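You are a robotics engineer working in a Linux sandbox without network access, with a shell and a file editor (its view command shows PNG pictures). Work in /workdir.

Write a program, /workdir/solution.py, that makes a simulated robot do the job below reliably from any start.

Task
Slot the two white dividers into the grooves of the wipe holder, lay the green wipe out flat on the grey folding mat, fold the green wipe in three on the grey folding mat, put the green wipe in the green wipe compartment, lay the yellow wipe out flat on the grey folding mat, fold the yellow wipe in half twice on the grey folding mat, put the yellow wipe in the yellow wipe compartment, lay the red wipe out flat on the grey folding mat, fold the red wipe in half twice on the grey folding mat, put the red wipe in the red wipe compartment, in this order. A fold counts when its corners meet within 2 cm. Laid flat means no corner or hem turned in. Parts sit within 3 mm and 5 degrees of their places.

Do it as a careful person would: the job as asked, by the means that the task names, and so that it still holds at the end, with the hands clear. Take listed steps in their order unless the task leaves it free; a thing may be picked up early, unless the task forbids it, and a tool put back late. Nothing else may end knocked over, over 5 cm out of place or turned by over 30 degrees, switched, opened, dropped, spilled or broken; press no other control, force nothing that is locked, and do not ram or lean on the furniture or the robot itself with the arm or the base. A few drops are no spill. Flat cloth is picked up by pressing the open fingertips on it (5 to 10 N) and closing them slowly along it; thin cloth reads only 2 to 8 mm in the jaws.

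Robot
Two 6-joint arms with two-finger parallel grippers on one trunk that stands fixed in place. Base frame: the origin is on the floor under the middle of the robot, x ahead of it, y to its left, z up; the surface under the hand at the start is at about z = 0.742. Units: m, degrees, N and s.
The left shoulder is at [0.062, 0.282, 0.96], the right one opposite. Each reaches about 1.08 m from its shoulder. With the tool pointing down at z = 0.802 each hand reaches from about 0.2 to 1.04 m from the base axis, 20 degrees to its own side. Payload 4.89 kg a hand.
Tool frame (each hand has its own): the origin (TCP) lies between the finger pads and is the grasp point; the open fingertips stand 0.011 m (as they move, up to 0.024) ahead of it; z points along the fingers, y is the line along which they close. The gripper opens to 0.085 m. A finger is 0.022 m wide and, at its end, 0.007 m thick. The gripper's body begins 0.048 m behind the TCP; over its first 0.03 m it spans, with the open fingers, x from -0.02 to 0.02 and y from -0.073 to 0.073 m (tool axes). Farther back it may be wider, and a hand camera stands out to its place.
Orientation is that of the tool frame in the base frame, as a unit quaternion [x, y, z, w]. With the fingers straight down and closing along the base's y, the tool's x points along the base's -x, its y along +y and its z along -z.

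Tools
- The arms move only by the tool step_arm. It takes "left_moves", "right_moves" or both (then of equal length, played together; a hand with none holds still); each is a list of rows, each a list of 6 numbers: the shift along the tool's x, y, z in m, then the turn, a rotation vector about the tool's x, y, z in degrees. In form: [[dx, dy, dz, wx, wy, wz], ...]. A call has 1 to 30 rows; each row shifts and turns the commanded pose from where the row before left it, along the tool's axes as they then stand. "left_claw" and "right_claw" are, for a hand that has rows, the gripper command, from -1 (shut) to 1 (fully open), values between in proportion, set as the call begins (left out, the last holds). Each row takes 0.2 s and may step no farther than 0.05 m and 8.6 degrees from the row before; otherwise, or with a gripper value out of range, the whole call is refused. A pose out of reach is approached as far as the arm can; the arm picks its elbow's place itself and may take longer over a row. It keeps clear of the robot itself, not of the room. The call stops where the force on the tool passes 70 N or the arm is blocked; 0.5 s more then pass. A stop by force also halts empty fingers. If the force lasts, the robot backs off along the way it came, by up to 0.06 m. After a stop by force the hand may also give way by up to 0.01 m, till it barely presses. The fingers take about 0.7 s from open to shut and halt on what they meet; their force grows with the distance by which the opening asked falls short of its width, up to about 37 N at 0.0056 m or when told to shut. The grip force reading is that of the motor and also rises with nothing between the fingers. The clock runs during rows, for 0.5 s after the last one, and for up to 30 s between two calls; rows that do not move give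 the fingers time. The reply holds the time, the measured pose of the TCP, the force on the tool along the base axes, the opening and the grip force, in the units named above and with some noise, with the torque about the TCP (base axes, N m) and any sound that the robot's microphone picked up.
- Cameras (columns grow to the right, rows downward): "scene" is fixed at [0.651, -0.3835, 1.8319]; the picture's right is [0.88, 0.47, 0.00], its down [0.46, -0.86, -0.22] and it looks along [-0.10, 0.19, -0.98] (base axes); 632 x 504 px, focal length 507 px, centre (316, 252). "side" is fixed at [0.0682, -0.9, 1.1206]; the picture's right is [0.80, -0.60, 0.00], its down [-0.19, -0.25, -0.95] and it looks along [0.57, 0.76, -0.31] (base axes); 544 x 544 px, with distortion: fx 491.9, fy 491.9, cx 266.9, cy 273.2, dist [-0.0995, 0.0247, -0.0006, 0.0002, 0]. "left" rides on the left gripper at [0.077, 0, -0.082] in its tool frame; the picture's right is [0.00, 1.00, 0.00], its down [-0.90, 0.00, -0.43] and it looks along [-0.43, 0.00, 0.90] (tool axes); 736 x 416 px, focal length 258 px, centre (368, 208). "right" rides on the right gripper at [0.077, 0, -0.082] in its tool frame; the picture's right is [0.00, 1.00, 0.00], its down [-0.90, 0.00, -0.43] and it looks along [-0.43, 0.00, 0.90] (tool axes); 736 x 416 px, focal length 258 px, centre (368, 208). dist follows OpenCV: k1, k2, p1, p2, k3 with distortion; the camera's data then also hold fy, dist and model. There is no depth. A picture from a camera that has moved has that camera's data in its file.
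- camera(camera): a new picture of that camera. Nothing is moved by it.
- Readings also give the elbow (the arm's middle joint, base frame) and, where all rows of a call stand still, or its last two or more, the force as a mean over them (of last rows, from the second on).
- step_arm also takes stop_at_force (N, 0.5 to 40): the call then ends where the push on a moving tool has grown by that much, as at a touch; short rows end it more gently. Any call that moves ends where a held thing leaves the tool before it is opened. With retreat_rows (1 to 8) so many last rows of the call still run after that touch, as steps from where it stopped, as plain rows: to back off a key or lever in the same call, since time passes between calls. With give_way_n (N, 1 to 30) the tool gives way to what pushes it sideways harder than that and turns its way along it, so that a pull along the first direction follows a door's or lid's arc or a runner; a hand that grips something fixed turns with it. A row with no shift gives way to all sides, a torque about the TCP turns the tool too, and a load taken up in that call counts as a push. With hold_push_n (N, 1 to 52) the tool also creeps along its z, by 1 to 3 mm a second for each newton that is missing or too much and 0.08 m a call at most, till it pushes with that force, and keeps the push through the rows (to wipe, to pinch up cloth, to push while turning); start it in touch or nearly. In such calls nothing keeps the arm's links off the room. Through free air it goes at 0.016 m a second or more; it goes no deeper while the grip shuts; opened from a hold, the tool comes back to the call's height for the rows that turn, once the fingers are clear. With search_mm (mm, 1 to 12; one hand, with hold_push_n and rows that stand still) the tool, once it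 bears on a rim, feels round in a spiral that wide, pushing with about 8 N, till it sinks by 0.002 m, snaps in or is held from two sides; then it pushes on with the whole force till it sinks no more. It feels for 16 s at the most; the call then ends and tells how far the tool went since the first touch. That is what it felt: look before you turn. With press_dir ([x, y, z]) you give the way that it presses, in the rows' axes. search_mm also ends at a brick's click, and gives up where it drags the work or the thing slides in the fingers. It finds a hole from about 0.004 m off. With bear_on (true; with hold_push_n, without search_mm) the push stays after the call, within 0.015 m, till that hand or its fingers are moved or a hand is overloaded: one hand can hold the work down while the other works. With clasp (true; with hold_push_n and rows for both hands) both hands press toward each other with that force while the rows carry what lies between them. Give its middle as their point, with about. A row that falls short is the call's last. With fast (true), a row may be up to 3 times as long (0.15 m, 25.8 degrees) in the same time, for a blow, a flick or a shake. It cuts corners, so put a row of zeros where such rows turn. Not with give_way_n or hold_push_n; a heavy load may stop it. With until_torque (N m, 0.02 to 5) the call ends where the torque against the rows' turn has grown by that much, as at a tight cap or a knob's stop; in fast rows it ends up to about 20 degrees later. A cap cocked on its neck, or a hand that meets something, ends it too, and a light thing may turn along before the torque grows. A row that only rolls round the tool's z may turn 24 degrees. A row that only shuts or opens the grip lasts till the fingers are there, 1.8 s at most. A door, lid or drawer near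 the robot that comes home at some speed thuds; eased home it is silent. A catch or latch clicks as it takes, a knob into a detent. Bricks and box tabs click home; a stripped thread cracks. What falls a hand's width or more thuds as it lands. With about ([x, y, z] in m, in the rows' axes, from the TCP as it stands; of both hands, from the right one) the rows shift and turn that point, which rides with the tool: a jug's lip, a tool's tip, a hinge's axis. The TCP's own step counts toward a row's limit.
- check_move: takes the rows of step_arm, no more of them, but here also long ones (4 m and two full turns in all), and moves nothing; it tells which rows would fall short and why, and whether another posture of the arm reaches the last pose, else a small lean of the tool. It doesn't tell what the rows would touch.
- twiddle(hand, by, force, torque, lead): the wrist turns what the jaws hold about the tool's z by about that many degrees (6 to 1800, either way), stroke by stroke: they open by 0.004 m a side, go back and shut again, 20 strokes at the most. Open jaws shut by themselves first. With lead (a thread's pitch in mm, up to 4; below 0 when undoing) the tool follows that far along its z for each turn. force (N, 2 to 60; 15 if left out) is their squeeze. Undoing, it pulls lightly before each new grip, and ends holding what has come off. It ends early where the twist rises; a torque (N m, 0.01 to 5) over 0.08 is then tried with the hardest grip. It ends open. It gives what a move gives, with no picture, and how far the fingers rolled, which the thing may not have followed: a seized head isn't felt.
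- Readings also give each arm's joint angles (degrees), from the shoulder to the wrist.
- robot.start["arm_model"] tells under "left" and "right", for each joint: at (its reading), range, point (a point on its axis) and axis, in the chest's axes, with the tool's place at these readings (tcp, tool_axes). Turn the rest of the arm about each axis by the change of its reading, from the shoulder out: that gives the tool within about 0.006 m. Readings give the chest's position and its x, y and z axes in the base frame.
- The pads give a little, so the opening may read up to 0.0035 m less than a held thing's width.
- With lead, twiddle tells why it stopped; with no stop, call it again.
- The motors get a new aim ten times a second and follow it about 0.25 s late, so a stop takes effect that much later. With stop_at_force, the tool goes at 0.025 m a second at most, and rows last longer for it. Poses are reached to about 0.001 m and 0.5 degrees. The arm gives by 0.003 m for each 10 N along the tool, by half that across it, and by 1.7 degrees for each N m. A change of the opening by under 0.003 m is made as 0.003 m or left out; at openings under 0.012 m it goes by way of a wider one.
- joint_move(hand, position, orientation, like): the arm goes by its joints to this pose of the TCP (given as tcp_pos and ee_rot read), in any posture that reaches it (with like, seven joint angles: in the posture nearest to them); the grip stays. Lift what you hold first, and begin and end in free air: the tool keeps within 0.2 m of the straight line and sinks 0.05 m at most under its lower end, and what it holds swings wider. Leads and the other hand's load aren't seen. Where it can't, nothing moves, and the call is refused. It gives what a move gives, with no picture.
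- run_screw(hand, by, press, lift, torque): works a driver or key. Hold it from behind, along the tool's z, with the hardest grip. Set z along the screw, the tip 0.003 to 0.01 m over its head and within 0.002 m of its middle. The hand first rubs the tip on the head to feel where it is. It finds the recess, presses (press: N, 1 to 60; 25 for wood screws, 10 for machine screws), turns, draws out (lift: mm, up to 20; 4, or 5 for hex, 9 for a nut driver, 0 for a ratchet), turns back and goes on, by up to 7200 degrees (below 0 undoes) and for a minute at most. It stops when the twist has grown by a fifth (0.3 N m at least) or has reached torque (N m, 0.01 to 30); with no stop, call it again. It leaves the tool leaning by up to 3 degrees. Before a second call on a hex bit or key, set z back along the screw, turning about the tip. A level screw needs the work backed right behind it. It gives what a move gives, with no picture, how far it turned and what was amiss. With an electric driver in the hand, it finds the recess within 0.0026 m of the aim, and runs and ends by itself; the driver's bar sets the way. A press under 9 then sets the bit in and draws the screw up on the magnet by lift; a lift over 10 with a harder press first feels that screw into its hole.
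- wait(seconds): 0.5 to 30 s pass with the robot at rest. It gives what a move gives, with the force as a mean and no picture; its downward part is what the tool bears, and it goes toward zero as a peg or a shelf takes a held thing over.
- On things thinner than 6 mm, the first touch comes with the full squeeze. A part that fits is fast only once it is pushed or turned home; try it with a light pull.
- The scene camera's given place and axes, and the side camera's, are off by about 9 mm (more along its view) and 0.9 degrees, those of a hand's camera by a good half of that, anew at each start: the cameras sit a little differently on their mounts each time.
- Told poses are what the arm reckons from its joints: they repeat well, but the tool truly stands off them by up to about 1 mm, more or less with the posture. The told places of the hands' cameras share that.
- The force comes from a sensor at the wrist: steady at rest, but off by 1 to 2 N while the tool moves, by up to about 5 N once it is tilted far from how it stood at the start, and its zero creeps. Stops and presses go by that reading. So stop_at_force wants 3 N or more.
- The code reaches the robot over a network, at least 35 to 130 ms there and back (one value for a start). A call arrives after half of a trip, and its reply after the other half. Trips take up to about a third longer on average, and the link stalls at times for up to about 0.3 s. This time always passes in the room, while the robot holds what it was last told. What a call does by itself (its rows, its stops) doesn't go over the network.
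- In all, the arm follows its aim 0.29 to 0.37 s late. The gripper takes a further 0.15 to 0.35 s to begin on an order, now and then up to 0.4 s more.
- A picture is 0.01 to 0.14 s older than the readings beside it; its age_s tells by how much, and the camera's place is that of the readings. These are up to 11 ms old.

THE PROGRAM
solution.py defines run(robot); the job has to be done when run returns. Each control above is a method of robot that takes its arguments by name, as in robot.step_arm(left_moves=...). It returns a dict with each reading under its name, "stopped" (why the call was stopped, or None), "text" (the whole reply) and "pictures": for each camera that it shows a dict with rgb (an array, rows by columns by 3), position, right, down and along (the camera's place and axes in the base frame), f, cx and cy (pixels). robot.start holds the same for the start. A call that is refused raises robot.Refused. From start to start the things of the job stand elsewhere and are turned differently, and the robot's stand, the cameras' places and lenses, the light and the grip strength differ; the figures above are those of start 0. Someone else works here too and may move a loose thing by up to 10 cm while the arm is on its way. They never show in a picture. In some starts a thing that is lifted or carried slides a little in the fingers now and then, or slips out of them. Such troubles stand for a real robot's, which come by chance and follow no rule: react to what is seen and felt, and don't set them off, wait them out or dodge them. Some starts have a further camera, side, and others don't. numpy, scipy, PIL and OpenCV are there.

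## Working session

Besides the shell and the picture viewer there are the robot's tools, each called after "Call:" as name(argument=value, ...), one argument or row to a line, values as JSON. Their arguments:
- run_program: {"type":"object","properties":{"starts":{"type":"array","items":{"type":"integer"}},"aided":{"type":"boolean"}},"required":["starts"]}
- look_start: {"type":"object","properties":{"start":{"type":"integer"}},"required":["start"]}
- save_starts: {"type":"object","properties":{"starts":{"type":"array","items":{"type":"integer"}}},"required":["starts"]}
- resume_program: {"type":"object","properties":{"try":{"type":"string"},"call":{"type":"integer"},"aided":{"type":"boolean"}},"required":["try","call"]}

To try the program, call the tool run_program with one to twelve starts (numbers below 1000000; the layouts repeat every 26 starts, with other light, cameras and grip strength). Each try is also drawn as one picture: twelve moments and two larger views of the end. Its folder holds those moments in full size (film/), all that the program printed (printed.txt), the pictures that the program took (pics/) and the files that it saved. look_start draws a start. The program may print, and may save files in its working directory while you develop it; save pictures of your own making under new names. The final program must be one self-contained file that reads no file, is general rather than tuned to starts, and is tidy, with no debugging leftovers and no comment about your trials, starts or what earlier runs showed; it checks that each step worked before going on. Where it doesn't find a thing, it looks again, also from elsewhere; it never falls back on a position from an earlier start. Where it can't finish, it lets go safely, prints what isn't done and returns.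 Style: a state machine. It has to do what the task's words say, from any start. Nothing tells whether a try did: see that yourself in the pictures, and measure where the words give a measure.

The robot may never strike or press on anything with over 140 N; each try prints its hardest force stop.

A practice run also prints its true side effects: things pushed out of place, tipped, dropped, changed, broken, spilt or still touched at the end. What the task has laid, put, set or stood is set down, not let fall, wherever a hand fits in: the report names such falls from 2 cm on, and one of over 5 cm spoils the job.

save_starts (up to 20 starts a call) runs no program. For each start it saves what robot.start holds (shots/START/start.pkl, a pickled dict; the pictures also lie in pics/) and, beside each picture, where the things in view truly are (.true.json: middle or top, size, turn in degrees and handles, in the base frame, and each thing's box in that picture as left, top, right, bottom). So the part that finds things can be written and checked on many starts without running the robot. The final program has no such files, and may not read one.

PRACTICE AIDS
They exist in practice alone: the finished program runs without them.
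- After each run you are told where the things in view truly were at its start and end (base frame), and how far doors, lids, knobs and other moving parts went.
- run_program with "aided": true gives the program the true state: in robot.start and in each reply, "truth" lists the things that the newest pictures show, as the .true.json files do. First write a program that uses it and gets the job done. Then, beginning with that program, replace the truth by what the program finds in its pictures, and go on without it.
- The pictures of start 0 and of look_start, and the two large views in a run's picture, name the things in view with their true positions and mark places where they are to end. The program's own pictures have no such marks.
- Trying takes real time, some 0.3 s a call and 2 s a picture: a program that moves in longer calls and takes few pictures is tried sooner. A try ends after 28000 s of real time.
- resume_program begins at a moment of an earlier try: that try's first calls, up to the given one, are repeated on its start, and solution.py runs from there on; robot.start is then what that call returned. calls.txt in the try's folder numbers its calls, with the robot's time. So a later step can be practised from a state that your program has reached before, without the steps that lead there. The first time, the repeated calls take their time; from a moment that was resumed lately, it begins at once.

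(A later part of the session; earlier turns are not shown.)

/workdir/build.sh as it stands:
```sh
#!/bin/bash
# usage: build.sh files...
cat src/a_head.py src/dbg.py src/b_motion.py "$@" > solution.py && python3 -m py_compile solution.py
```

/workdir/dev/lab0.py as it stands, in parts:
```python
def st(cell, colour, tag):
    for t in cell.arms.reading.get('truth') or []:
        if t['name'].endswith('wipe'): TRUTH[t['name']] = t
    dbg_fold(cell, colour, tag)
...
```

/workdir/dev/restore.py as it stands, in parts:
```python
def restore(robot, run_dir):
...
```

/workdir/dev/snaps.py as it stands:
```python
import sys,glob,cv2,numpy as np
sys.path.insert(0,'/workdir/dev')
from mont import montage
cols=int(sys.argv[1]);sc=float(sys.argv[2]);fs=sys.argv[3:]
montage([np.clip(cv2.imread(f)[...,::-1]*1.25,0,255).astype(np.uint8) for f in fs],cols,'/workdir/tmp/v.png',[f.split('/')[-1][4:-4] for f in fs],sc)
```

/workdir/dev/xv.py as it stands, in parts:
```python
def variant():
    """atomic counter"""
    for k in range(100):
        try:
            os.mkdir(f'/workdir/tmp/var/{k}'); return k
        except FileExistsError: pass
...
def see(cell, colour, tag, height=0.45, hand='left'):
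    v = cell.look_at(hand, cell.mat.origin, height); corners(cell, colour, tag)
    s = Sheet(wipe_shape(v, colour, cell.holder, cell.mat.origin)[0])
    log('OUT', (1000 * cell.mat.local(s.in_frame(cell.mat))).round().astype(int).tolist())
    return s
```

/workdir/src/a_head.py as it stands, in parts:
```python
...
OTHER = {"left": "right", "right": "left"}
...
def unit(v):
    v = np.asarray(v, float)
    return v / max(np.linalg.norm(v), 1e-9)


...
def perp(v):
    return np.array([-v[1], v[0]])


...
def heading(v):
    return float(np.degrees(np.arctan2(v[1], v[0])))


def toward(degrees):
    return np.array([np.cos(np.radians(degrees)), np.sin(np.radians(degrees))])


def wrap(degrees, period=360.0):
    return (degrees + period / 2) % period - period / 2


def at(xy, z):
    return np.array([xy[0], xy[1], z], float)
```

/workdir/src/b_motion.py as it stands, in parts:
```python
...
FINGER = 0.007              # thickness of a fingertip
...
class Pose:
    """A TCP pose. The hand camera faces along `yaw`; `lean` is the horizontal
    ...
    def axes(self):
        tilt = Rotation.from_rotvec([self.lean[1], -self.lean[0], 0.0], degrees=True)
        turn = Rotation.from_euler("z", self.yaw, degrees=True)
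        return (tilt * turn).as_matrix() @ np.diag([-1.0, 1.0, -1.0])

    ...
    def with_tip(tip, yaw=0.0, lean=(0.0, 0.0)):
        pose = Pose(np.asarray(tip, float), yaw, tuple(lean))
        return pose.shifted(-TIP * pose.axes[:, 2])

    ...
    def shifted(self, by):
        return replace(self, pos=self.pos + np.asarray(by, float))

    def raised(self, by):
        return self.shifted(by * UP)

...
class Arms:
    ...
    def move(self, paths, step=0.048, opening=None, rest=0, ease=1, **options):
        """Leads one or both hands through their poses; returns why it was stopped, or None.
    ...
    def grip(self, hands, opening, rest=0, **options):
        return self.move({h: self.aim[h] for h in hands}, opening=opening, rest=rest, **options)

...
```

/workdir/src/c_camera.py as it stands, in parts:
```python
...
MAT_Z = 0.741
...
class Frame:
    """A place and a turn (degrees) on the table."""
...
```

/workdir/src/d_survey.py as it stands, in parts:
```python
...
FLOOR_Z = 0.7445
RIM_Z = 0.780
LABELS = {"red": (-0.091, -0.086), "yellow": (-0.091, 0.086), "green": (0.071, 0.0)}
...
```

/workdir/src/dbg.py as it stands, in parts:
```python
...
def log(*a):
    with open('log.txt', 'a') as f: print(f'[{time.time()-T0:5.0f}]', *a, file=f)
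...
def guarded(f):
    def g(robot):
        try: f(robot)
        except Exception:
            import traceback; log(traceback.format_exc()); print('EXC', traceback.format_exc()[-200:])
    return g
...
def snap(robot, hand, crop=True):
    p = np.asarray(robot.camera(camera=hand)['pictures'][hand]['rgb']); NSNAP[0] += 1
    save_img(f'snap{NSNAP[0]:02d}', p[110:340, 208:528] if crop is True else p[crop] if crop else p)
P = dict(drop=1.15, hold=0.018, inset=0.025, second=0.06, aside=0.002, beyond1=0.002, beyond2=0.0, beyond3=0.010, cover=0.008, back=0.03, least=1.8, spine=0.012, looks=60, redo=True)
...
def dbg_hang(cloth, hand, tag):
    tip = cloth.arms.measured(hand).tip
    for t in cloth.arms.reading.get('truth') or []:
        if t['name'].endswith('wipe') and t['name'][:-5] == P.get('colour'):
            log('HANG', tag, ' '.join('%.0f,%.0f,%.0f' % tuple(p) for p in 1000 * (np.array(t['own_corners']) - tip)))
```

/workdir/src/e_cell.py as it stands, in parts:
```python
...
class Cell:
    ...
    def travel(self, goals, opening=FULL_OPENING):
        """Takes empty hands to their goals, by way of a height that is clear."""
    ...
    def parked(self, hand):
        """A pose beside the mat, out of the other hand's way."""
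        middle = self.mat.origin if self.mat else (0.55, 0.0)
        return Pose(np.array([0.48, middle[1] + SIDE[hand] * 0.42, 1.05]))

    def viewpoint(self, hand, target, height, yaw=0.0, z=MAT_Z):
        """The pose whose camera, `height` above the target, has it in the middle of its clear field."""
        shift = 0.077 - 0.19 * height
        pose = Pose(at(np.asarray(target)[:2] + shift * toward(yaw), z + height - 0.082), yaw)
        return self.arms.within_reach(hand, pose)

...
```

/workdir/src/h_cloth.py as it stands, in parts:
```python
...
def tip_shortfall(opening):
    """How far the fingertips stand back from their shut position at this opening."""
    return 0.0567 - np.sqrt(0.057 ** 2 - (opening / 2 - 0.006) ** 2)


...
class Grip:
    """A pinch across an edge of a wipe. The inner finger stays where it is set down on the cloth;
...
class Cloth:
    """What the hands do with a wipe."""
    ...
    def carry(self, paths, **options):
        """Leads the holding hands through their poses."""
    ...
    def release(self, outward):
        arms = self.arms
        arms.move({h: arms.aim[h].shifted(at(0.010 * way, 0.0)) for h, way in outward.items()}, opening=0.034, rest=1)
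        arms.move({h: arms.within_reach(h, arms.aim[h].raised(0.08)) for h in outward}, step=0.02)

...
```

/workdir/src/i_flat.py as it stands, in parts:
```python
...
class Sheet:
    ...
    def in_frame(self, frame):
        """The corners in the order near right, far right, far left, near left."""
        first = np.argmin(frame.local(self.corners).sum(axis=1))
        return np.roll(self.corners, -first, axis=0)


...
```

```bash
cd /workdir; cat src/e_cell.py src/f_dividers.py; cat dev/lab0.py dev/e20.py dev/xv.py dev/restore.py dev/one.py dev/full.py
```

```text
# ---------------------------------------------------------------- the work cell

TRAVEL_Z = 0.90             # a TCP at this height clears everything on the table


class Cell:
    """The arms and the cameras, with what is known of the holder and the mat."""

    def __init__(self, robot):
        self.robot = robot
        self.arms = Arms(robot)
        self.errors = {name: np.zeros(7) for name in ("scene", *HANDS)}
        self.gains = {name: np.ones(3) for name in self.errors}
        self.holder = self.mat = None

    def look(self, camera):
        reply = self.robot.camera(camera=camera)
        picture = dict(reply["pictures"][camera])
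        picture["rgb"] = np.asarray(picture["rgb"], np.float32) * self.gains[camera].astype(np.float32)
        if camera in HANDS:
            picture["opening"] = self.arms.opening(camera)
        view = View(camera, picture, self.errors[camera])
        dbg_look(self, view, reply)  #DBG
        return view

    def travel(self, goals, opening=FULL_OPENING):
        """Takes empty hands to their goals, by way of a height that is clear."""
        arms = self.arms
        low = {h: arms.aim[h].raised(max(0.0, TRAVEL_Z - 0.04 - arms.aim[h].pos[2])) for h in goals}
        if any(dist(low[h].pos, arms.aim[h].pos) > 0.02 for h in goals):
            arms.move({h: arms.within_reach(h, low[h]) for h in goals}, step=0.1, fast=True)
        paths = {}
        for h, goal in goals.items():
            over = [p.at_height(max(p.pos[2], TRAVEL_Z)) for p in (arms.aim[h], goal)]
            paths[h] = [arms.within_reach(h, p) for p in over] + [goal]
        for _ in range(2):
            arms.move(paths, step=0.13, opening=opening, fast=True)
            if all(dist(arms.measured(h).pos, goals[h].pos) < 0.008 for h in goals):
                return
            paths = goals
        raise StepFailed("a hand did not get to its place")

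    def parked(self, hand):
        """A pose beside the mat, out of the other hand's way."""
        middle = self.mat.origin if self.mat else (0.55, 0.0)
        return Pose(np.array([0.48, middle[1] + SIDE[hand] * 0.42, 1.05]))

    def viewpoint(self, hand, target, height, yaw=0.0, z=MAT_Z):
        """The pose whose camera, `height` above the target, has it in the middle of its clear field."""
        shift = 0.077 - 0.19 * height
        pose = Pose(at(np.asarray(target)[:2] + shift * toward(yaw), z + height - 0.082), yaw)
        return self.arms.within_reach(hand, pose)

    def look_at(self, hand, target, height, yaw=0.0):
        """A picture from above the target, with the other hand out of the way."""
        self.travel({hand: self.viewpoint(hand, target, height, yaw), OTHER[hand]: self.parked(OTHER[hand])})
        return self.look(hand)

    def survey(self):
        """Finds the holder and the mat, and calibrates the cameras on their edges."""
        self.travel({h: self.parked(h) for h in HANDS})
        views = self._first_sight()
        holder, mat = self.holder, self.mat
        rounds = [(mat.origin, 0.45, 0.0, holder.place((-0.03, 0.0)), 0.36, 0.0),
                  (mat.place((0.0, -0.08)), 0.30, -80.0, holder.place((-0.01, -0.08)), 0.24, -90.0),
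                  (mat.place((-0.04, 0.06)), 0.26, 60.0, holder.place((-0.01, -0.02)), 0.22, 90.0)]
        for left_target, left_height, left_yaw, right_target, right_height, right_yaw in rounds:
            self.travel({"left": self.viewpoint("left", left_target, left_height, left_yaw),
                         "right": self.viewpoint("right", right_target, right_height, right_yaw)})
            views += [self.look(h) for h in HANDS]
        holder = find_holder(views[-5]) or holder
        mat = find_mat(views[-6]) or mat
        sightings = []
        for view in views:
            guesses = (self.holder, self.mat) if view.name == "scene" else (holder, mat)
            for marks, guess in zip((HOLDER_MARKS, MAT_MARKS), guesses):
                _, pixels, found = marks.trace(view, guess)
                if found.sum() >= 12:
                    sightings.append((view, marks, pixels, found))
        holder, mat, errors, misfit = adjust(sightings, holder, mat)
        log('survey', holder, mat, {k: (v * 1000).round(1).tolist() for k, v in errors.items()}, misfit, [(v.name[0], int(f.sum())) for v, _, _, f in sightings])  #DBG
        if misfit > 0.001 or not set(HANDS) <= set(errors):
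            raise StepFailed("the pictures of the holder and the mat do not agree")
        self.holder, self.mat = holder, mat
        self.errors.update(errors)
        for name in self.gains:
            self._balance([v.with_error(self.errors[name]) for v in views if v.name == name])

    def _first_sight(self):
        """A rough idea of the holder and the mat: from the scene camera, else from the hands'."""
        views = [self.look("scene")]
        self.holder, self.mat = find_holder(views[0]), find_mat(views[0])
        if self.holder and self.mat:
            return views
        for hand, y in (("right", -0.35), ("right", -0.1), ("left", 0.1), ("left", 0.35)):
            view = self.look_at(hand, (0.6, y), 0.5)
            self.holder, self.mat = self.holder or find_holder(view), self.mat or find_mat(view)
            if self.holder and self.mat:
                return []
        raise StepFailed("the holder or the mat was not found")

    def _balance(self, views):
        """Takes out a camera's colour cast, with the grey mat as the reference."""
        tops = [TopView(view, self.mat.origin, 0.15, cell=0.005) for view in views]
        grey = np.concatenate([top.rgb[top.seen] for top in tops] or [np.zeros((0, 3))])
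        if len(grey) > 200:
            grey = np.median(grey, axis=0)
            self.gains[views[0].name] *= grey.mean() / grey * MAT_TINT


# ---------------------------------------------------------------- dividers

DIVIDER_LENGTH, DIVIDER_THICKNESS, DIVIDER_HEIGHT = 0.164, 0.004, 0.056
RACKED_TOP = 0.808
SEATED_TOP = 0.800
GRIP_DEPTH = 0.028          # fingertips below the divider's top edge
SLOTS = (0.086, -0.086)     # their middles along the line of the grooves


def whiteness(rgb):
    """High on white, low on wood, on black and on coloured things."""
    return 2 * rgb.min(axis=-1) - rgb.max(axis=-1)


def find_dividers(view, holder):
    """Frames (x along the length) of the top edges of the dividers that stand outside the holder."""
    top = whole_table(view, RACKED_TOP, 0.0015)
    ground = view.on_plane(view.project(top.grid), MAT_Z)
    wood = colour_mask(top.rgb, "wood", 0.3) & top.seen
    if not wood.any():
        return []
    on_table = filled(cv2.convexHull(np.argwhere(opened(wood, 3))[:, ::-1])[:, 0], wood.shape)
    tray = Frame(holder.place(HOLDER_MIDDLE), holder.turn)
    rim = view.on_plane(view.project(top.grid), RIM_Z)
    hidden = [np.all(np.abs(tray.local(p)) < np.add(HOLDER_HALF, 0.003), axis=-1) for p in (ground, rim)]
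    level = 0.62 * np.median(top.rgb.max(axis=2)[wood])
    white = (whiteness(top.rgb) > level) & top.seen & on_table & ~hidden[0] & ~hidden[1]
    frames = []
    for outline in outlines(closed(white, 1)):
        corners = top.to_table(cv2.boxPoints(cv2.minAreaRect(outline)))
        along, across = sorted((corners[1] - corners[0], corners[2] - corners[1]), key=np.linalg.norm, reverse=True)
        if 0.85 < np.linalg.norm(along) / DIVIDER_LENGTH < 1.25 and np.linalg.norm(across) < 0.04:
            middle = corners.mean(axis=0)
            away = unit(across) * np.sign(across @ (middle - view.position[:2]))
            middle = middle + away * max(0.0, np.linalg.norm(across) - DIVIDER_THICKNESS) / 2
            frames.append(Frame(middle, wrap(heading(along) - 90, 180) + 90))
    return frames


def trace_divider(view, frame, z):
    """The top edge of a divider, exactly, from a picture taken straight above it; or None."""
    image = whiteness(view.rgb)
    along = np.linspace(-0.065, 0.065, 27)
    for reach in (0.008, 0.003):
        sides = []
        for sign in (-1, 1):
            points = frame.place(np.c_[along, np.full_like(along, sign * DIVIDER_THICKNESS / 2)])
            inward = np.tile(frame.direction((0.0, -sign)), (len(along), 1))
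            pixels, found = find_edges(view, image, points, inward, z, reach, 25)
            sides.append((frame.local(view.on_plane(pixels, z)), found))
        found = sides[0][1] & sides[1][1]
        if found.sum() < 12:
            return None
        slope, offset = np.polyfit(*((sides[0][0] + sides[1][0])[found] / 2).T, 1)
        frame = Frame(frame.place((0.0, offset)), frame.turn + np.degrees(slope))
    ends = np.array([(-1.0, 0.0), (1.0, 0.0)])
    pixels, found = find_edges(view, image, frame.place(ends * DIVIDER_LENGTH / 2), frame.direction(-ends), z, 0.014, 25)
    ends = view.on_plane(pixels, z)[:, :2]
    log('trace_divider', frame, found, dist(*ends))  #DBG
    if not found.all() or abs(dist(*ends) - DIVIDER_LENGTH) > 0.01:
        return None
    return Frame(ends.mean(axis=0), frame.turn)


class Dividers:
    """Takes dividers from their rack and slots them into the holder, with the right hand."""
    HAND = "right"
    OPENING = 0.026

    def __init__(self, cell):
        self.cell, self.arms = cell, cell.arms
        self.taken_from = None

    def slot(self, index):
        return Frame(self.cell.holder.place((0.0, SLOTS[index])), self.cell.holder.turn + 90)

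    def look_down_on(self, frame, z):
        """A picture from straight above the length of a divider."""
        pose = Pose(at(frame.place((0.008, 0.0)), z + 0.135), frame.turn)
        self.cell.travel({self.HAND: self.arms.within_reach(self.HAND, pose, level=True)})
        return self.cell.look(self.HAND)

    def locate(self):
        """The nearest divider that still stands in the rack."""
        cell, holder = self.cell, self.cell.holder
        for camera, target in (("right", (0.2, 0.0)), ("scene", None), ("right", (0.1, 0.25)), ("right", (0.0, -0.1))):
            pose = cell.parked("right") if target is None else cell.viewpoint("right", holder.place(target), 0.33, 90.0)
            cell.travel({"right": pose, "left": cell.parked("left")})
            frames = find_dividers(cell.look(camera), holder)
            log('dividers', frames)  #DBG
            for frame in sorted(frames, key=lambda f: dist(f.origin, holder.origin)):
                exact = trace_divider(self.look_down_on(frame, RACKED_TOP), frame, RACKED_TOP)
                if exact:
                    return exact
        raise StepFailed("no standing divider was found")

    def holding(self):
        return 0.001 < self.arms.opening(self.HAND) < 0.008

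    def carry(self, path, **options):
        stopped = self.arms.move({self.HAND: path}, **options)
        log('DIV', self.arms.opening(self.HAND), [(t['centre'], t['yaw'], t['tilt']) for t in self.arms.reading.get('truth') or [] if t['name'] == 'white divider'])  #DBG
        if not self.holding():
            raise StepFailed("the divider slipped from the fingers")
        return stopped

    def pick(self, frame):
        hand, arms = self.HAND, self.arms
        grasp = Pose.with_tip(at(frame.origin, RACKED_TOP - GRIP_DEPTH), frame.turn)
        self.cell.travel({hand: grasp.raised(0.045)}, opening=self.OPENING)
        if arms.move({hand: grasp}, stop_at_force=8):
            raise StepFailed("the fingers met something above the divider")
        arms.grip([hand], 0.0)
        self.taken_from = grasp
        self.carry(grasp.raised(0.052), step=0.015)

    def offset_in_hand(self):
        """How far the held divider's middle is from the fingers along its length, told by its visible end."""
        here, view = self.arms.measured(self.HAND), self.cell.look(self.HAND)
        frame, z = Frame(here.pos[:2], here.yaw), here.tip[2] + GRIP_DEPTH
        end, inward = frame.place([(-DIVIDER_LENGTH / 2, 0.0)]), frame.direction([(1.0, 0.0)])
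        pixels, found = find_edges(view, whiteness(view.rgb), end, inward, z, 0.014, 15)
        offset = frame.local(view.on_plane(pixels, z))[0, 0] + DIVIDER_LENGTH / 2
        log('OFFSET', round(1000 * offset, 1), found)  #DBG
        return offset if found[0] else 0.0

    def insert(self, index):
        hand, arms, slot = self.HAND, self.arms, self.slot(index)
        seated = Pose.with_tip(at(slot.origin, SEATED_TOP - GRIP_DEPTH), slot.turn)
        self.carry([seated.shifted(at(slot.direction((0.0, -0.03)), 0.062)), seated.raised(0.055)], step=0.03, ease=2)
        for aside in (0.0, 0.0015, -0.0015):
            aim = seated.shifted(at(slot.direction((-self.offset_in_hand(), aside)), 0.0))
            self.carry(aim.raised(0.050))
            self.carry(aim.raised(-0.004), stop_at_force=8)
            if arms.aim[hand].pos[2] < seated.pos[2] + 0.02:
                arms.grip([hand], None, rest=3, hold_push_n=15)
                arms.grip([hand], self.OPENING)
                arms.move({hand: aim.raised(0.06)})
                return
            self.carry(aim.raised(0.055))
        raise StepFailed("the divider does not enter its grooves")

    def is_seated(self, index):
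        """Looks whether a divider stands in the slot, then presses both its ends home and feels their height."""
        hand, arms, slot = self.HAND, self.arms, self.slot(index)
        found = trace_divider(self.look_down_on(slot, SEATED_TOP), slot, SEATED_TOP)
        log('seated', found and slot.local(found.origin), TRUTH.get('white divider'))  #DBG
        if not found or abs(slot.local(found.origin)[1]) > 0.003 or abs(wrap(found.turn - slot.turn)) > 2.5:
            return False
        heights = []
        for along in (-0.055, 0.055):
            top = Pose.with_tip(at(slot.place((along, FINGER / 2)), SEATED_TOP), slot.turn)
            arms.move({hand: top.raised(0.03)}, opening=0.0)
            arms.move({hand: top.raised(-0.004)}, stop_at_force=12)
            heights.append(arms.measured(hand).tip[2])
            arms.move({hand: top.raised(0.03)})
        log('HEIGHTS', np.round(heights, 4))  #DBG
        return max(heights) < SEATED_TOP + 0.003

    def let_go(self):
        """Frees the hand after a mishap. A divider that it still holds goes back where it was taken."""
        hand, arms = self.HAND, self.arms
        if self.holding():
            arms.move({hand: [arms.aim[hand].at_height(self.taken_from.pos[2] + 0.055), self.taken_from.raised(0.052)]}, step=0.03)
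            arms.move({hand: self.taken_from.raised(-0.002)}, stop_at_force=8)
        if arms.opening(hand) < self.OPENING:
            arms.grip([hand], self.OPENING)
def st(cell, colour, tag):
    for t in cell.arms.reading.get('truth') or []:
        if t['name'].endswith('wipe'): TRUTH[t['name']] = t
    dbg_fold(cell, colour, tag)
def turn(cell, cloth, colour, grips, targets, lean, sweep):
    arms = cell.arms; opening = 0.021
    ways = {h: unit(targets[h] - grip.edge) for h, grip in grips.items()}
    cloth.carry({h: cloth.flap_path(grip, targets[h], lean) for h, grip in grips.items()}, step=0.025)
    st(cell, colour, 'held')
    if lean:
        arms.move({h: arms.aim[h].raised(opening / 2 * np.sin(np.radians(lean))) for h in grips}, opening=opening, rest=1)
        st(cell, colour, 'opened')
        arms.move({h: [arms.aim[h].shifted(at(ahead * ways[h], up)) for ahead, up in ((0.025, 0.012), (0.035, 0.06))] for h in grips}, step=0.015)
    else:
        arms.move({h: arms.aim[h] for h in grips}, opening=opening, rest=1)
        st(cell, colour, 'opened')
        paths = {}
        for h, g in grips.items():
            level = arms.aim[h].raised(MAT_Z + 2 * g.layers * PLY + sweep - arms.aim[h].tip[2])
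            paths[h] = [level, level.shifted(at(0.05 * ways[h], 0)), level.shifted(at(0.05 * ways[h], 0.04))]
        arms.move(paths, step=0.012)
    st(cell, colour, 'released')
    return ways
def iron(cell, colour, places, ways, yaws, layers):
    arms = cell.arms
    def pose(h, back, z): return arms.within_reach(h, Pose.with_tip(at(places[h] - back * ways[h], MAT_Z + layers * PLY + z), yaws[h]))
    arms.move({h: [pose(h, 0.04, 0.045), pose(h, 0.036, 0.016)] for h in places}, opening=0.0, step=0.02)
    arms.move({h: [pose(h, 0.02, 0.010), pose(h, 0.006, 0.002)] for h in places}, step=0.008, rest=1)
    st(cell, colour, 'ironing')
    arms.move({h: pose(h, 0.006, 0.05) for h in places}, step=0.025)
    st(cell, colour, 'ironed')
def watch(robot, cell, colour, hand, grip, stages, unload):
    arms = cell.arms; crop = (slice(150, 300), slice(288, 448))
    pose = grip.pose(PINCH_OPENING)
    cell.travel({hand: pose.raised(0.045), OTHER[hand]: cell.parked(OTHER[hand])}, opening=PINCH_OPENING)
    arms.move({hand: pose.raised(0.003)}, step=0.022)
    arms.grip([hand], None, rest=2, hold_push_n=PINCH_PUSH)
    for opening in stages:
        lift = arms.aim[hand].pos[2] - pose.pos[2]
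        pose = grip.pose(opening)
        arms.move({hand: pose.raised(lift)}, opening=opening, rest=1, hold_push_n=PINCH_PUSH)
    snap(robot, hand, crop)
    log('PINCH stage', arms.opening(hand), 'lift %.1f' % (1000 * lift), arms.force(hand))
    if unload: arms.move({hand: arms.aim[hand].raised(unload)})
    arms.grip([hand], 0.0); snap(robot, hand, crop)
    log('PINCH', arms.opening(hand))
def drape(robot, cell, cloth, colour, grip, end=0.045):
    arms = cell.arms
    place = Frame(cell.holder.place(LABELS[colour]), cell.holder.turn)
    here = arms.aim['right'].tip; yaw = grip.yaw
    turn = wrap(place.turn - heading(-grip.inward) - (0 if yaw < 0 else -20)) + (0 if yaw < 0 else -20)
    if abs(yaw + turn) > 140: turn -= 360 * np.sign(yaw + turn)
    def pose(x, z): return Pose.with_tip(at(place.place((x, 0.0)), z), yaw + turn)
    cloth.carry({'right': [Pose.with_tip(at(here[:2] - 0.03 * grip.inward, MAT_Z + 0.08), yaw), Pose.with_tip(at(here[:2] - 0.06 * grip.inward, RIM_Z + 0.16), yaw), pose(-0.13, RIM_Z + 0.16)]}, step=0.035, ease=3)
    dbg_hang(cloth, 'right', 'high %.4f' % arms.opening('right'))
    cloth.carry({'right': [pose(-0.13, RIM_Z + 0.08), pose(-0.06, RIM_Z + 0.07), pose(0.01, RIM_Z + 0.03), pose(end, FLOOR_Z + 0.010)]}, step=0.022, ease=2)
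    dbg_hang(cloth, 'right', 'laid')
    cloth.release({'right': toward(place.turn)})
    st(cell, colour, 'stowed')
    cell.travel({'right': cell.viewpoint('right', place.origin, 0.33)}); snap(robot, 'right', (slice(90, 240), slice(288, 448)))
def run(robot):
    cell = restore(robot, '025_start22'); arms = cell.arms; cloth = Cloth(cell); colour = P['colour'] = 'red'
    v = variant()
    s = see(cell, colour, 'before')
    nr, fr, fl, nl = s.in_frame(cell.mat)
    if v == 0:
        along = unit(nl - nr); grip = Grip((nr + nl) / 2, -perp(along), heading(along), 4)
    else:
        along = unit(fr - nr); grip = Grip((nr + fr) / 2, perp(along), heading(along), 4)
    watch(robot, cell, colour, 'right', grip, (0.031, 0.023, 0.016), 0.005); st(cell, colour, 'pinched')
    drape(robot, cell, cloth, colour, grip)
run = guarded(run)


def variant():
    """atomic counter"""
    for k in range(100):
        try:
            os.mkdir(f'/workdir/tmp/var/{k}'); return k
        except FileExistsError: pass
def corners(cell, colour, tag):
    t = TRUTH.get(colour + ' wipe'); dbg_fold(cell, colour, tag + ' top %.0f' % (1000 * (t['top_z'] - MAT_Z)))
def see(cell, colour, tag, height=0.45, hand='left'):
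    v = cell.look_at(hand, cell.mat.origin, height); corners(cell, colour, tag)
    s = Sheet(wipe_shape(v, colour, cell.holder, cell.mat.origin)[0])
    log('OUT', (1000 * cell.mat.local(s.in_frame(cell.mat))).round().astype(int).tolist())
    return s


def restore(robot, run_dir):
    import glob
    k = int(run_dir.split('start')[1]) % 26
    if 'arm_model' not in robot.start:
        s0 = pickle.load(open(f'/workdir/shots/{k}/start.pkl', 'rb'))
        robot.start['arm_model'] = s0['arm_model']
        robot.start.setdefault('chest position', s0['chest position'])
    cell = Cell(robot)
    for f in sorted(glob.glob(f'/workdir/runs/{run_dir}/look*.pkl')):
        d = pickle.load(open(f, 'rb'))
        if d['mat'] is None: continue
        cell.errors[d['name']], cell.gains[d['name']] = d['error'], d['gains']
        cell.mat, cell.holder = Frame(*d['mat']), Frame(*d['holder'])
    return cell

class OneJob(Job):
    def next_thing(self):
        self.slots = []
        P['colour'] = self.colours[0] if self.colours else None
        return Job.next_thing(self)
    def inspect_wipe(self):
        state = Job.inspect_wipe(self)
        if self.folds and self.previous is State.FOLD and P['crease']:
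            self.folder.crease(self.sheet, self.folds)
            log('CREASED')
            state = Job.inspect_wipe(self)
        return state
def run(robot):
    k = start_number()
    P['redo'] = False; LIMITS[State.INSPECT_WIPE] = (14, State.INSPECT_WIPE); P['least'] = 1.0
    job = OneJob(robot)
    job.colours, P['crease'], P['cover'] = PLAN[k]
    job.run()
run = guarded(run)
P['redo'] = False; P['looks'] = 16; LIMITS[State.INSPECT_WIPE] = (16, State.INSPECT_WIPE)
run = guarded(run)
```

```bash
cd /workdir; cat > dev/lab1.py <<'EOF'
def pinch_pose(edge, inward, yaw, opening, bite, drop, ground=MAT_Z):
    gap = max(opening, 0.006)
    slope = min(0.35, drop / (gap + FINGER))
    height = ground + slope * (gap / 2 + FINGER)
    pose = Pose.with_tip(at(edge + (bite - gap / 2) * inward, height), yaw, np.degrees(np.arcsin(slope)) * inward)
    return pose.shifted(tip_shortfall(opening) * pose.axes[:, 2])
def watch2(robot, cell, colour, hand, grip, bite, drop, stages, unload, push=7.0):
    arms = cell.arms; crop = (slice(150, 300), slice(288, 448))
    f = lambda o: pinch_pose(grip.edge, grip.inward, grip.yaw, o, bite, drop)
    o = bite + 0.005; pose = f(o)
    cell.travel({hand: pose.raised(0.045), OTHER[hand]: cell.parked(OTHER[hand])}, opening=o)
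    arms.move({hand: pose.raised(0.005)}, step=0.022)
    arms.grip([hand], None, rest=2, hold_push_n=push)
    out = []
    for opening in stages:
        lift = arms.aim[hand].pos[2] - pose.pos[2]
        out.append('%.1f/T%.2f' % (1000 * lift, np.array(arms.reading[hand + '_torque'])[:2] @ perp(grip.inward)))
        pose = f(opening)
        arms.move({hand: pose.raised(lift)}, opening=opening, rest=1, hold_push_n=push)
    snap(robot, hand, crop)
    log('PINCH stage', arms.opening(hand), out)
    st(cell, colour, 'gathered')
    if unload: arms.move({hand: arms.aim[hand].raised(unload)})
    arms.grip([hand], 0.0); snap(robot, hand, crop)
    log('PINCH', arms.opening(hand))
def drape2(robot, cell, cloth, colour, grip, end=0.045, aside=0.0):
    arms = cell.arms
    place = Frame(cell.holder.place(LABELS[colour]), cell.holder.turn)
    here = arms.aim['right'].tip; yaw = grip.yaw
    turn = wrap(place.turn - heading(-grip.inward))
    def pose(x, z): return Pose.with_tip(at(place.place((x, aside)), z), yaw + turn)
    cloth.carry({'right': [Pose.with_tip(at(here[:2] - 0.03 * grip.inward, MAT_Z + 0.08), yaw), Pose.with_tip(at(here[:2] - 0.06 * grip.inward, RIM_Z + 0.16), yaw), pose(-0.13, RIM_Z + 0.16)]}, step=0.035, ease=3)
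    dbg_hang(cloth, 'right', 'high %.4f' % arms.opening('right'))
    cloth.carry({'right': [pose(-0.13, RIM_Z + 0.08), pose(-0.06, RIM_Z + 0.07), pose(0.01, RIM_Z + 0.03), pose(end, FLOOR_Z + 0.010)]}, step=0.022, ease=2)
    dbg_hang(cloth, 'right', 'laid')
    return place
def finish_look(robot, cell, colour, place):
    st(cell, colour, 'stowed')
    cell.travel({'right': cell.viewpoint('right', place.origin, 0.30)}); snap(robot, 'right', (slice(80, 260), slice(272, 464)))
EOF
cat > dev/e21.py <<'EOF'
def run(robot):
    cell = restore(robot, '025_start22'); arms = cell.arms; cloth = Cloth(cell); colour = P['colour'] = 'red'
    v = variant()
    s = see(cell, colour, 'before')
    nr, fr, fl, nl = s.in_frame(cell.mat)
    along = unit(fr - nr); grip = Grip((nr + fr) / 2, perp(along), heading(along), 4)
    bite, drop, stages, unload = [(0.034, 0.002, (0.031, 0.023, 0.016), 0.004), (0.050, 0.002, (0.045, 0.035, 0.025, 0.017), 0.004), (0.050, 0.0046, (0.045, 0.035, 0.025, 0.017), 0.004)][v]
    watch2(robot, cell, colour, 'right', grip, bite, drop, stages, unload); st(cell, colour, 'pinched')
    place = drape2(robot, cell, cloth, colour, grip, 0.045 if v == 0 else 0.035)
    cloth.release({'right': toward(place.turn)})
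    finish_look(robot, cell, colour, place)
run = guarded(run)
EOF
rm -rf tmp/var; mkdir -p tmp/var; ./build.sh src/[c-j]_*.py dev/restore.py dev/xv.py dev/lab0.py dev/lab1.py dev/e21.py; cat dev/lastn.sh
```

```text
#!/bin/bash
# usage: lastn.sh N pattern cols
date +%T; S=""
for R in $(ls -d runs/* | tail -$1); do echo "-- $R"; grep -E "$2|Trace|Error|stopped" $R/log.txt | sed -E 's/^\[ *[0-9]+\] +//; s/TRUE //; s/\([0-9.]+s, real [0-9.]+\) //; s/0\.0/.0/g' | cut -c1-150; S="$S $(ls $R/snap* 2>/dev/null)"; done
python3 dev/snaps.py ${3:-4} ${4:-1} $S 2>/dev/null
```

Call:
resume_program(
  try="040_start22",
  call=100,
  aided=true,
)

```text
start 22: the program ran to its end; ended at 192 s after 18 calls; force stops 0; side effects: none; picture: runs/045_start22/film.png
truly, at the start (base frame, m): white divider middle [0.701, -0.365, 0.78], turned -90.0 degrees; white divider middle [0.745, -0.365, 0.78], turned -90.0 degrees; green wipe middle [0.773, 0.044, 0.754], its own corners [[0.785, 0.085, 0.741], [0.719, 0.136, 0.751], [0.746, -0.054, 0.741], [0.843, -0.058, 0.743]], 34% lying open; grey folding mat top [0.488, -0.005, 0.741], turned -90.0 degrees; green wipe compartment top [0.594, -0.373, 0.744], turned -90.0 degrees; yellow wipe middle [0.43, 0.308, 0.756], its own corners [[0.41, 0.272, 0.741], [0.478, 0.209, 0.756], [0.455, 0.411, 0.741], [0.35, 0.363, 0.742]], 28% lying open; yellow wipe compartment top [0.432, -0.287, 0.744], turned -90.0 degrees; red wipe middle [0.723, 0.383, 0.755], its own corners [[0.694, 0.367, 0.741], [0.645, 0.306, 0.748], [0.828, 0.4, 0.741], [0.799, 0.49, 0.742]], 35% lying open; red wipe compartment top [0.432, -0.459, 0.744], turned -90.0 degrees
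truly, at the end (base frame, m): white divider middle [0.701, -0.365, 0.78], turned -90.0 degrees; white divider middle [0.745, -0.365, 0.78], turned -90.0 degrees; green wipe middle [0.773, 0.044, 0.754], its own corners [[0.785, 0.085, 0.741], [0.719, 0.136, 0.751], [0.746, -0.054, 0.741], [0.843, -0.058, 0.743]], 34% lying open; grey folding mat top [0.488, -0.005, 0.741], turned -90.0 degrees; green wipe compartment top [0.594, -0.373, 0.744], turned -90.0 degrees; yellow wipe middle [0.43, 0.308, 0.756], its own corners [[0.41, 0.272, 0.741], [0.478, 0.209, 0.756], [0.455, 0.411, 0.741], [0.35, 0.363, 0.742]], 28% lying open; yellow wipe compartment top [0.432, -0.287, 0.744], turned -90.0 degrees; red wipe middle [0.393, -0.462, 0.764], its own corners [[0.29, -0.456, 0.731], [0.368, -0.398, 0.756], [0.353, -0.403, 0.745], [0.359, -0.449, 0.745]], 26% lying open; red wipe compartment top [0.432, -0.459, 0.744], turned -90.0 degrees
```

Call:
resume_program(
  try="040_start22",
  call=100,
  aided=true,
)

```text
start 22: the program ran to its end; ended at 194 s after 19 calls; force stops 0; side effects: none; picture: runs/046_start22/film.png
truly, at the start (base frame, m): white divider middle [0.701, -0.365, 0.78], turned -90.0 degrees; white divider middle [0.745, -0.365, 0.78], turned -90.0 degrees; green wipe middle [0.773, 0.044, 0.754], its own corners [[0.785, 0.085, 0.741], [0.719, 0.136, 0.751], [0.746, -0.054, 0.741], [0.843, -0.058, 0.743]], 34% lying open; grey folding mat top [0.488, -0.005, 0.741], turned -90.0 degrees; green wipe compartment top [0.594, -0.373, 0.744], turned -90.0 degrees; yellow wipe middle [0.43, 0.308, 0.756], its own corners [[0.41, 0.272, 0.741], [0.478, 0.209, 0.756], [0.455, 0.411, 0.741], [0.35, 0.363, 0.742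]], 28% lying open; yellow wipe compartment top [0.432, -0.287, 0.744], turned -90.0 degrees; red wipe middle [0.723, 0.383, 0.755], its own corners [[0.694, 0.367, 0.741], [0.645, 0.306, 0.748], [0.828, 0.4, 0.741], [0.799, 0.49, 0.742]], 35% lying open; red wipe compartment top [0.432, -0.459, 0.744], turned -90.0 degrees
truly, at the end (base frame, m): white divider middle [0.701, -0.365, 0.78], turned -90.0 degrees; white divider middle [0.745, -0.365, 0.78], turned -90.0 degrees; green wipe middle [0.773, 0.044, 0.754], its own corners [[0.785, 0.085, 0.741], [0.719, 0.136, 0.751], [0.746, -0.054, 0.741], [0.843, -0.058, 0.743]], 34% lying open; grey folding mat top [0.488, -0.005, 0.741], turned -90.0 degrees; green wipe compartment top [0.594, -0.373, 0.744], turned -90.0 degrees; yellow wipe middle [0.43, 0.308, 0.756], its own corners [[0.41, 0.272, 0.741], [0.478, 0.209, 0.756], [0.455, 0.411, 0.741], [0.35, 0.363, 0.742]], 28% lying open; yellow wipe compartment top [0.432, -0.287, 0.744], turned -90.0 degrees; red wipe middle [0.44, -0.462, 0.75], its own corners [[0.371, -0.398, 0.751], [0.377, -0.404, 0.764], [0.37, -0.401, 0.745], [0.372, -0.401, 0.748]], 25% lying open; red wipe compartment top [0.432, -0.459, 0.744], turned -90.0 degrees
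```

```bash
cd /workdir; dev/lastn.sh 2 'TRUE|PINCH|HANG' 3 2
```

```text
18:55:15
-- runs/045_start22
before top 22 r 0.27 131,162,5 129,153,20 130,152,1 132,154,3 max2d 10 3d 19
PINCH stage .0164 ['-0.5/T-.05', '-0.5/T-.04', '-0.5/T-0.10']
gathered r 0.25 131,162,6 129,151,20 130,152,1 132,154,3 max2d 11 3d 19
PINCH .0092
pinched r 0.24 131,162,6 129,150,20 130,152,1 132,155,4 max2d 12 3d 19
HANG high .0092 -72,-6,-207 -11,52,-112 14,52,-127 67,0,-193
HANG laid -186,-1,-24 -110,59,4 -125,54,-8 -115,9,-8
stowed r 0.26 -198,-451,-10 -120,-393,15 -135,-398,4 -129,-444,4 max2d 16 3d 19
-- runs/046_start22
before top 22 r 0.27 131,162,5 129,153,20 130,152,1 132,154,3 max2d 10 3d 19
PINCH stage .0172 ['0.9/T-.02', '0.9/T.02', '-0.9/T-0.10', '-0.9/T-.08']
gathered r 0.23 131,161,6 129,152,20 130,152,1 132,154,3 max2d 9 3d 19
PINCH .0063
pinched r 0.21 129,161,7 127,152,20 130,152,1 132,154,4 max2d 9 3d 19
HANG high .0061 -15,63,-97 -25,55,-90 6,57,-105 -7,55,-101
HANG laid -95,60,-5 -89,54,8 -96,57,-11 -94,57,-8
stowed r 0.25 -117,-393,10 -111,-399,23 -118,-396,4 -116,-396,7 max2d 8 3d 20
```

View /workdir/tmp/v.png

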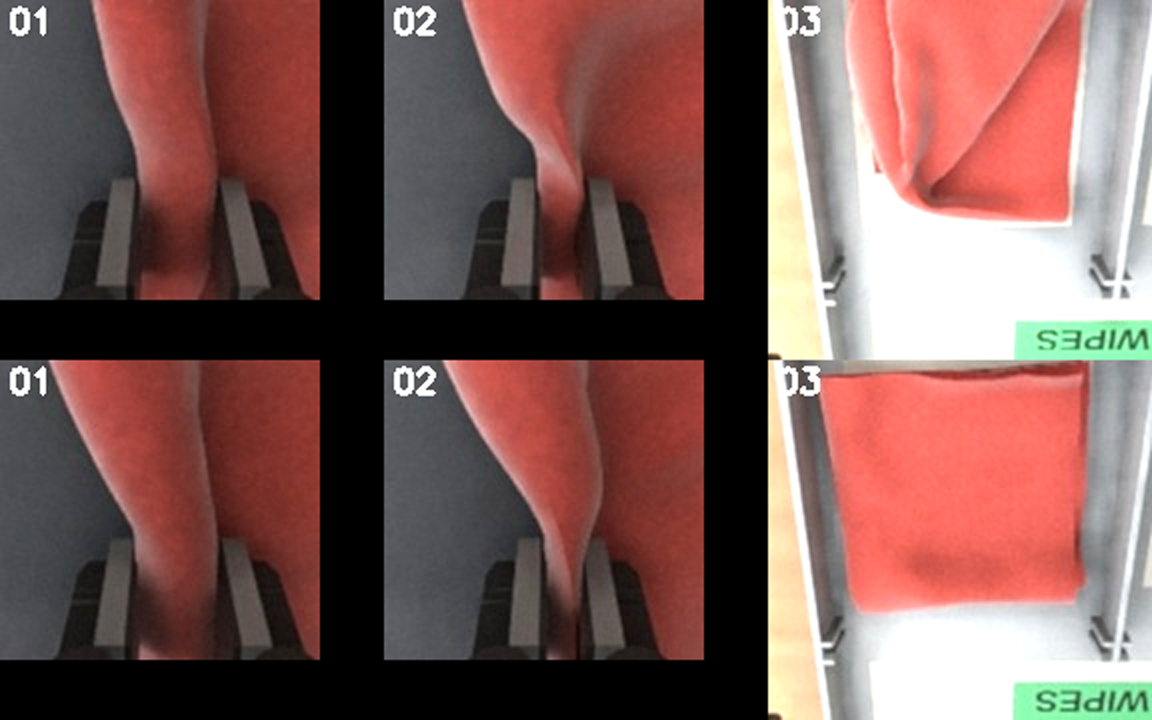

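```bash
cd /workdir; python3 - <<'EOF'
s=open('dev/e21.py').read()
s=s.replace("[(0.034, 0.002, (0.031, 0.023, 0.016), 0.004), (0.050, 0.002, (0.045, 0.035, 0.025, 0.017), 0.004), (0.050, 0.0046, (0.045, 0.035, 0.025, 0.017), 0.004)][v]",
"[(0.060, 0.002, (0.052, 0.040, 0.028, 0.017), 0.004), (0.050, 0.0035, (0.042, 0.030, 0.017), 0.004), (0.068, 0.002, (0.058, 0.044, 0.030, 0.017), 0.004)][v]")
s=s.replace("0.045 if v == 0 else 0.035","0.085 - bite")
open('dev/e21.py','w').write(s)
EOF
rm -rf tmp/var; mkdir -p tmp/var; ./build.sh src/[c-j]_*.py dev/restore.py dev/xv.py dev/lab0.py dev/lab1.py dev/e21.py
```

```text
(no output)
```

Call:
resume_program(
  try="040_start22",
  call=100,
  aided=true,
)

```text
start 22: the program ran to its end; ended at 196 s after 19 calls; force stops 0; side effects: none; picture: runs/047_start22/film.png
truly, at the start (base frame, m): white divider middle [0.701, -0.365, 0.78], turned -90.0 degrees; white divider middle [0.745, -0.365, 0.78], turned -90.0 degrees; green wipe middle [0.773, 0.044, 0.754], its own corners [[0.785, 0.085, 0.741], [0.719, 0.136, 0.751], [0.746, -0.054, 0.741], [0.843, -0.058, 0.743]], 34% lying open; grey folding mat top [0.488, -0.005, 0.741], turned -90.0 degrees; green wipe compartment top [0.594, -0.373, 0.744], turned -90.0 degrees; yellow wipe middle [0.43, 0.308, 0.756], its own corners [[0.41, 0.272, 0.741], [0.478, 0.209, 0.756], [0.455, 0.411, 0.741], [0.35, 0.363, 0.742]], 28% lying open; yellow wipe compartment top [0.432, -0.287, 0.744], turned -90.0 degrees; red wipe middle [0.723, 0.383, 0.755], its own corners [[0.694, 0.367, 0.741], [0.645, 0.306, 0.748], [0.828, 0.4, 0.741], [0.799, 0.49, 0.742]], 35% lying open; red wipe compartment top [0.432, -0.459, 0.744], turned -90.0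 degrees
truly, at the end (base frame, m): white divider middle [0.701, -0.365, 0.78], turned -90.0 degrees; white divider middle [0.745, -0.365, 0.78], turned -90.0 degrees; green wipe middle [0.773, 0.044, 0.754], its own corners [[0.785, 0.085, 0.741], [0.719, 0.136, 0.751], [0.746, -0.054, 0.741], [0.843, -0.058, 0.743]], 34% lying open; grey folding mat top [0.488, -0.005, 0.741], turned -90.0 degrees; green wipe compartment top [0.594, -0.373, 0.744], turned -90.0 degrees; yellow wipe middle [0.43, 0.308, 0.756], its own corners [[0.41, 0.272, 0.741], [0.478, 0.209, 0.756], [0.455, 0.411, 0.741], [0.35, 0.363, 0.742]], 28% lying open; yellow wipe compartment top [0.432, -0.287, 0.744], turned -90.0 degrees; red wipe middle [0.447, -0.463, 0.754], its own corners [[0.382, -0.406, 0.749], [0.387, -0.406, 0.76], [0.36, -0.418, 0.745], [0.401, -0.393, 0.749]], 23% lying open; red wipe compartment top [0.432, -0.459, 0.744], turned -90.0 degrees
```

Call:
resume_program(
  try="040_start22",
  call=100,
  aided=true,
)

```text
start 22: the program ran to its end; ended at 198 s after 18 calls; force stops 0; side effects: none; picture: runs/048_start22/film.png
truly, at the start (base frame, m): white divider middle [0.701, -0.365, 0.78], turned -90.0 degrees; white divider middle [0.745, -0.365, 0.78], turned -90.0 degrees; green wipe middle [0.773, 0.044, 0.754], its own corners [[0.785, 0.085, 0.741], [0.719, 0.136, 0.751], [0.746, -0.054, 0.741], [0.843, -0.058, 0.743]], 34% lying open; grey folding mat top [0.488, -0.005, 0.741], turned -90.0 degrees; green wipe compartment top [0.594, -0.373, 0.744], turned -90.0 degrees; yellow wipe middle [0.43, 0.308, 0.756], its own corners [[0.41, 0.272, 0.741], [0.478, 0.209, 0.756], [0.455, 0.411, 0.741], [0.35, 0.363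, 0.742]], 28% lying open; yellow wipe compartment top [0.432, -0.287, 0.744], turned -90.0 degrees; red wipe middle [0.723, 0.383, 0.755], its own corners [[0.694, 0.367, 0.741], [0.645, 0.306, 0.748], [0.828, 0.4, 0.741], [0.799, 0.49, 0.742]], 35% lying open; red wipe compartment top [0.432, -0.459, 0.744], turned -90.0 degrees
truly, at the end (base frame, m): white divider middle [0.701, -0.365, 0.78], turned -90.0 degrees; white divider middle [0.745, -0.365, 0.78], turned -90.0 degrees; green wipe middle [0.773, 0.044, 0.754], its own corners [[0.785, 0.085, 0.741], [0.719, 0.136, 0.751], [0.746, -0.054, 0.741], [0.843, -0.058, 0.743]], 34% lying open; grey folding mat top [0.488, -0.005, 0.741], turned -90.0 degrees; green wipe compartment top [0.594, -0.373, 0.744], turned -90.0 degrees; yellow wipe middle [0.43, 0.308, 0.756], its own corners [[0.41, 0.272, 0.741], [0.478, 0.209, 0.756], [0.455, 0.411, 0.741], [0.35, 0.363, 0.742]], 28% lying open; yellow wipe compartment top [0.432, -0.287, 0.744], turned -90.0 degrees; red wipe middle [0.443, -0.464, 0.752], its own corners [[0.377, -0.402, 0.751], [0.383, -0.408, 0.763], [0.364, -0.408, 0.745], [0.38, -0.403, 0.748]], 24% lying open; red wipe compartment top [0.432, -0.459, 0.744], turned -90.0 degrees
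```

Call:
resume_program(
  try="040_start22",
  call=100,
  aided=true,
)

```text
start 22: the program ran to its end; ended at 199 s after 19 calls; force stops 0; side effects: none; picture: runs/049_start22/film.png
truly, at the start (base frame, m): white divider middle [0.701, -0.365, 0.78], turned -90.0 degrees; white divider middle [0.745, -0.365, 0.78], turned -90.0 degrees; green wipe middle [0.773, 0.044, 0.754], its own corners [[0.785, 0.085, 0.741], [0.719, 0.136, 0.751], [0.746, -0.054, 0.741], [0.843, -0.058, 0.743]], 34% lying open; grey folding mat top [0.488, -0.005, 0.741], turned -90.0 degrees; green wipe compartment top [0.594, -0.373, 0.744], turned -90.0 degrees; yellow wipe middle [0.43, 0.308, 0.756], its own corners [[0.41, 0.272, 0.741], [0.478, 0.209, 0.756], [0.455, 0.411, 0.741], [0.35, 0.363, 0.742]], 28% lying open; yellow wipe compartment top [0.432, -0.287, 0.744], turned -90.0 degrees; red wipe middle [0.723, 0.383, 0.755], its own corners [[0.694, 0.367, 0.741], [0.645, 0.306, 0.748], [0.828, 0.4, 0.741], [0.799, 0.49, 0.742]], 35% lying open; red wipe compartment top [0.432, -0.459, 0.744], turned -90.0 degrees
truly, at the end (base frame, m): white divider middle [0.701, -0.365, 0.78], turned -90.0 degrees; white divider middle [0.745, -0.365, 0.78], turned -90.0 degrees; green wipe middle [0.773, 0.044, 0.754], its own corners [[0.785, 0.085, 0.741], [0.719, 0.136, 0.751], [0.746, -0.054, 0.741], [0.843, -0.058, 0.743]], 34% lying open; grey folding mat top [0.488, -0.005, 0.741], turned -90.0 degrees; green wipe compartment top [0.594, -0.373, 0.744], turned -90.0 degrees; yellow wipe middle [0.43, 0.308, 0.756], its own corners [[0.41, 0.272, 0.741], [0.478, 0.209, 0.756], [0.455, 0.411, 0.741], [0.35, 0.363, 0.742]], 28%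 lying open; yellow wipe compartment top [0.432, -0.287, 0.744], turned -90.0 degrees; red wipe middle [0.451, -0.459, 0.756], its own corners [[0.411, -0.389, 0.749], [0.416, -0.396, 0.751], [0.429, -0.382, 0.745], [0.42, -0.382, 0.751]], 21% lying open; red wipe compartment top [0.432, -0.459, 0.744], turned -90.0 degrees
```

```bash
cd /workdir; dev/lastn.sh 3 'TRUE (pin|sto)|PINCH|HANG' 3 1
```

```text
19:01:46
-- runs/047_start22
PINCH stage .0189 ['1.3/T0.12', '1.3/T-.04', '-0.4/T-0.22', '-0.4/T-0.12']
PINCH .0107
pinched r 0.21 129,160,8 129,150,20 130,152,1 132,154,3 max2d 10 3d 19
HANG high .0044 -8,59,-90 -20,58,-78 19,48,-121 -6,67,-76
HANG laid -75,62,-4 -69,60,6 -99,51,-10 -55,72,-5
stowed r 0.23 -106,-401,8 -101,-401,19 -128,-413,4 -87,-388,8 max2d 30 3d 33
-- runs/048_start22
PINCH stage .0172 ['-0.9/T0.19', '-0.9/T0.13', '-2.5/T0.28']
PINCH .0063
pinched r 0.22 130,161,6 129,152,20 131,152,1 132,154,4 max2d 9 3d 19
HANG high .0040 -10,59,-100 -21,55,-91 9,48,-121 -1,53,-102
HANG laid -89,64,-5 -83,58,7 -103,59,-11 -86,63,-7
stowed r 0.24 -111,-397,10 -105,-403,22 -124,-403,4 -108,-398,7 max2d 19 3d 26
-- runs/049_start22
PINCH stage .0176 ['.0/T-.06', '.0/T-0.19', '-1.7/T-0.25', '-1.7/T-0.21']
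PINCH .0063
pinched r 0.2 130,161,7 126,148,21 130,152,1 132,154,4 max2d 14 3d 21
HANG high .0044 -11,67,-83 -22,61,-64 12,72,-80 -4,72,-81
HANG laid -33,71,-3 -32,63,-2 -15,75,-10 -24,76,-3
stowed r 0.21 -77,-384,8 -72,-391,10 -59,-377,4 -68,-377,10 max2d 19 3d 20
```

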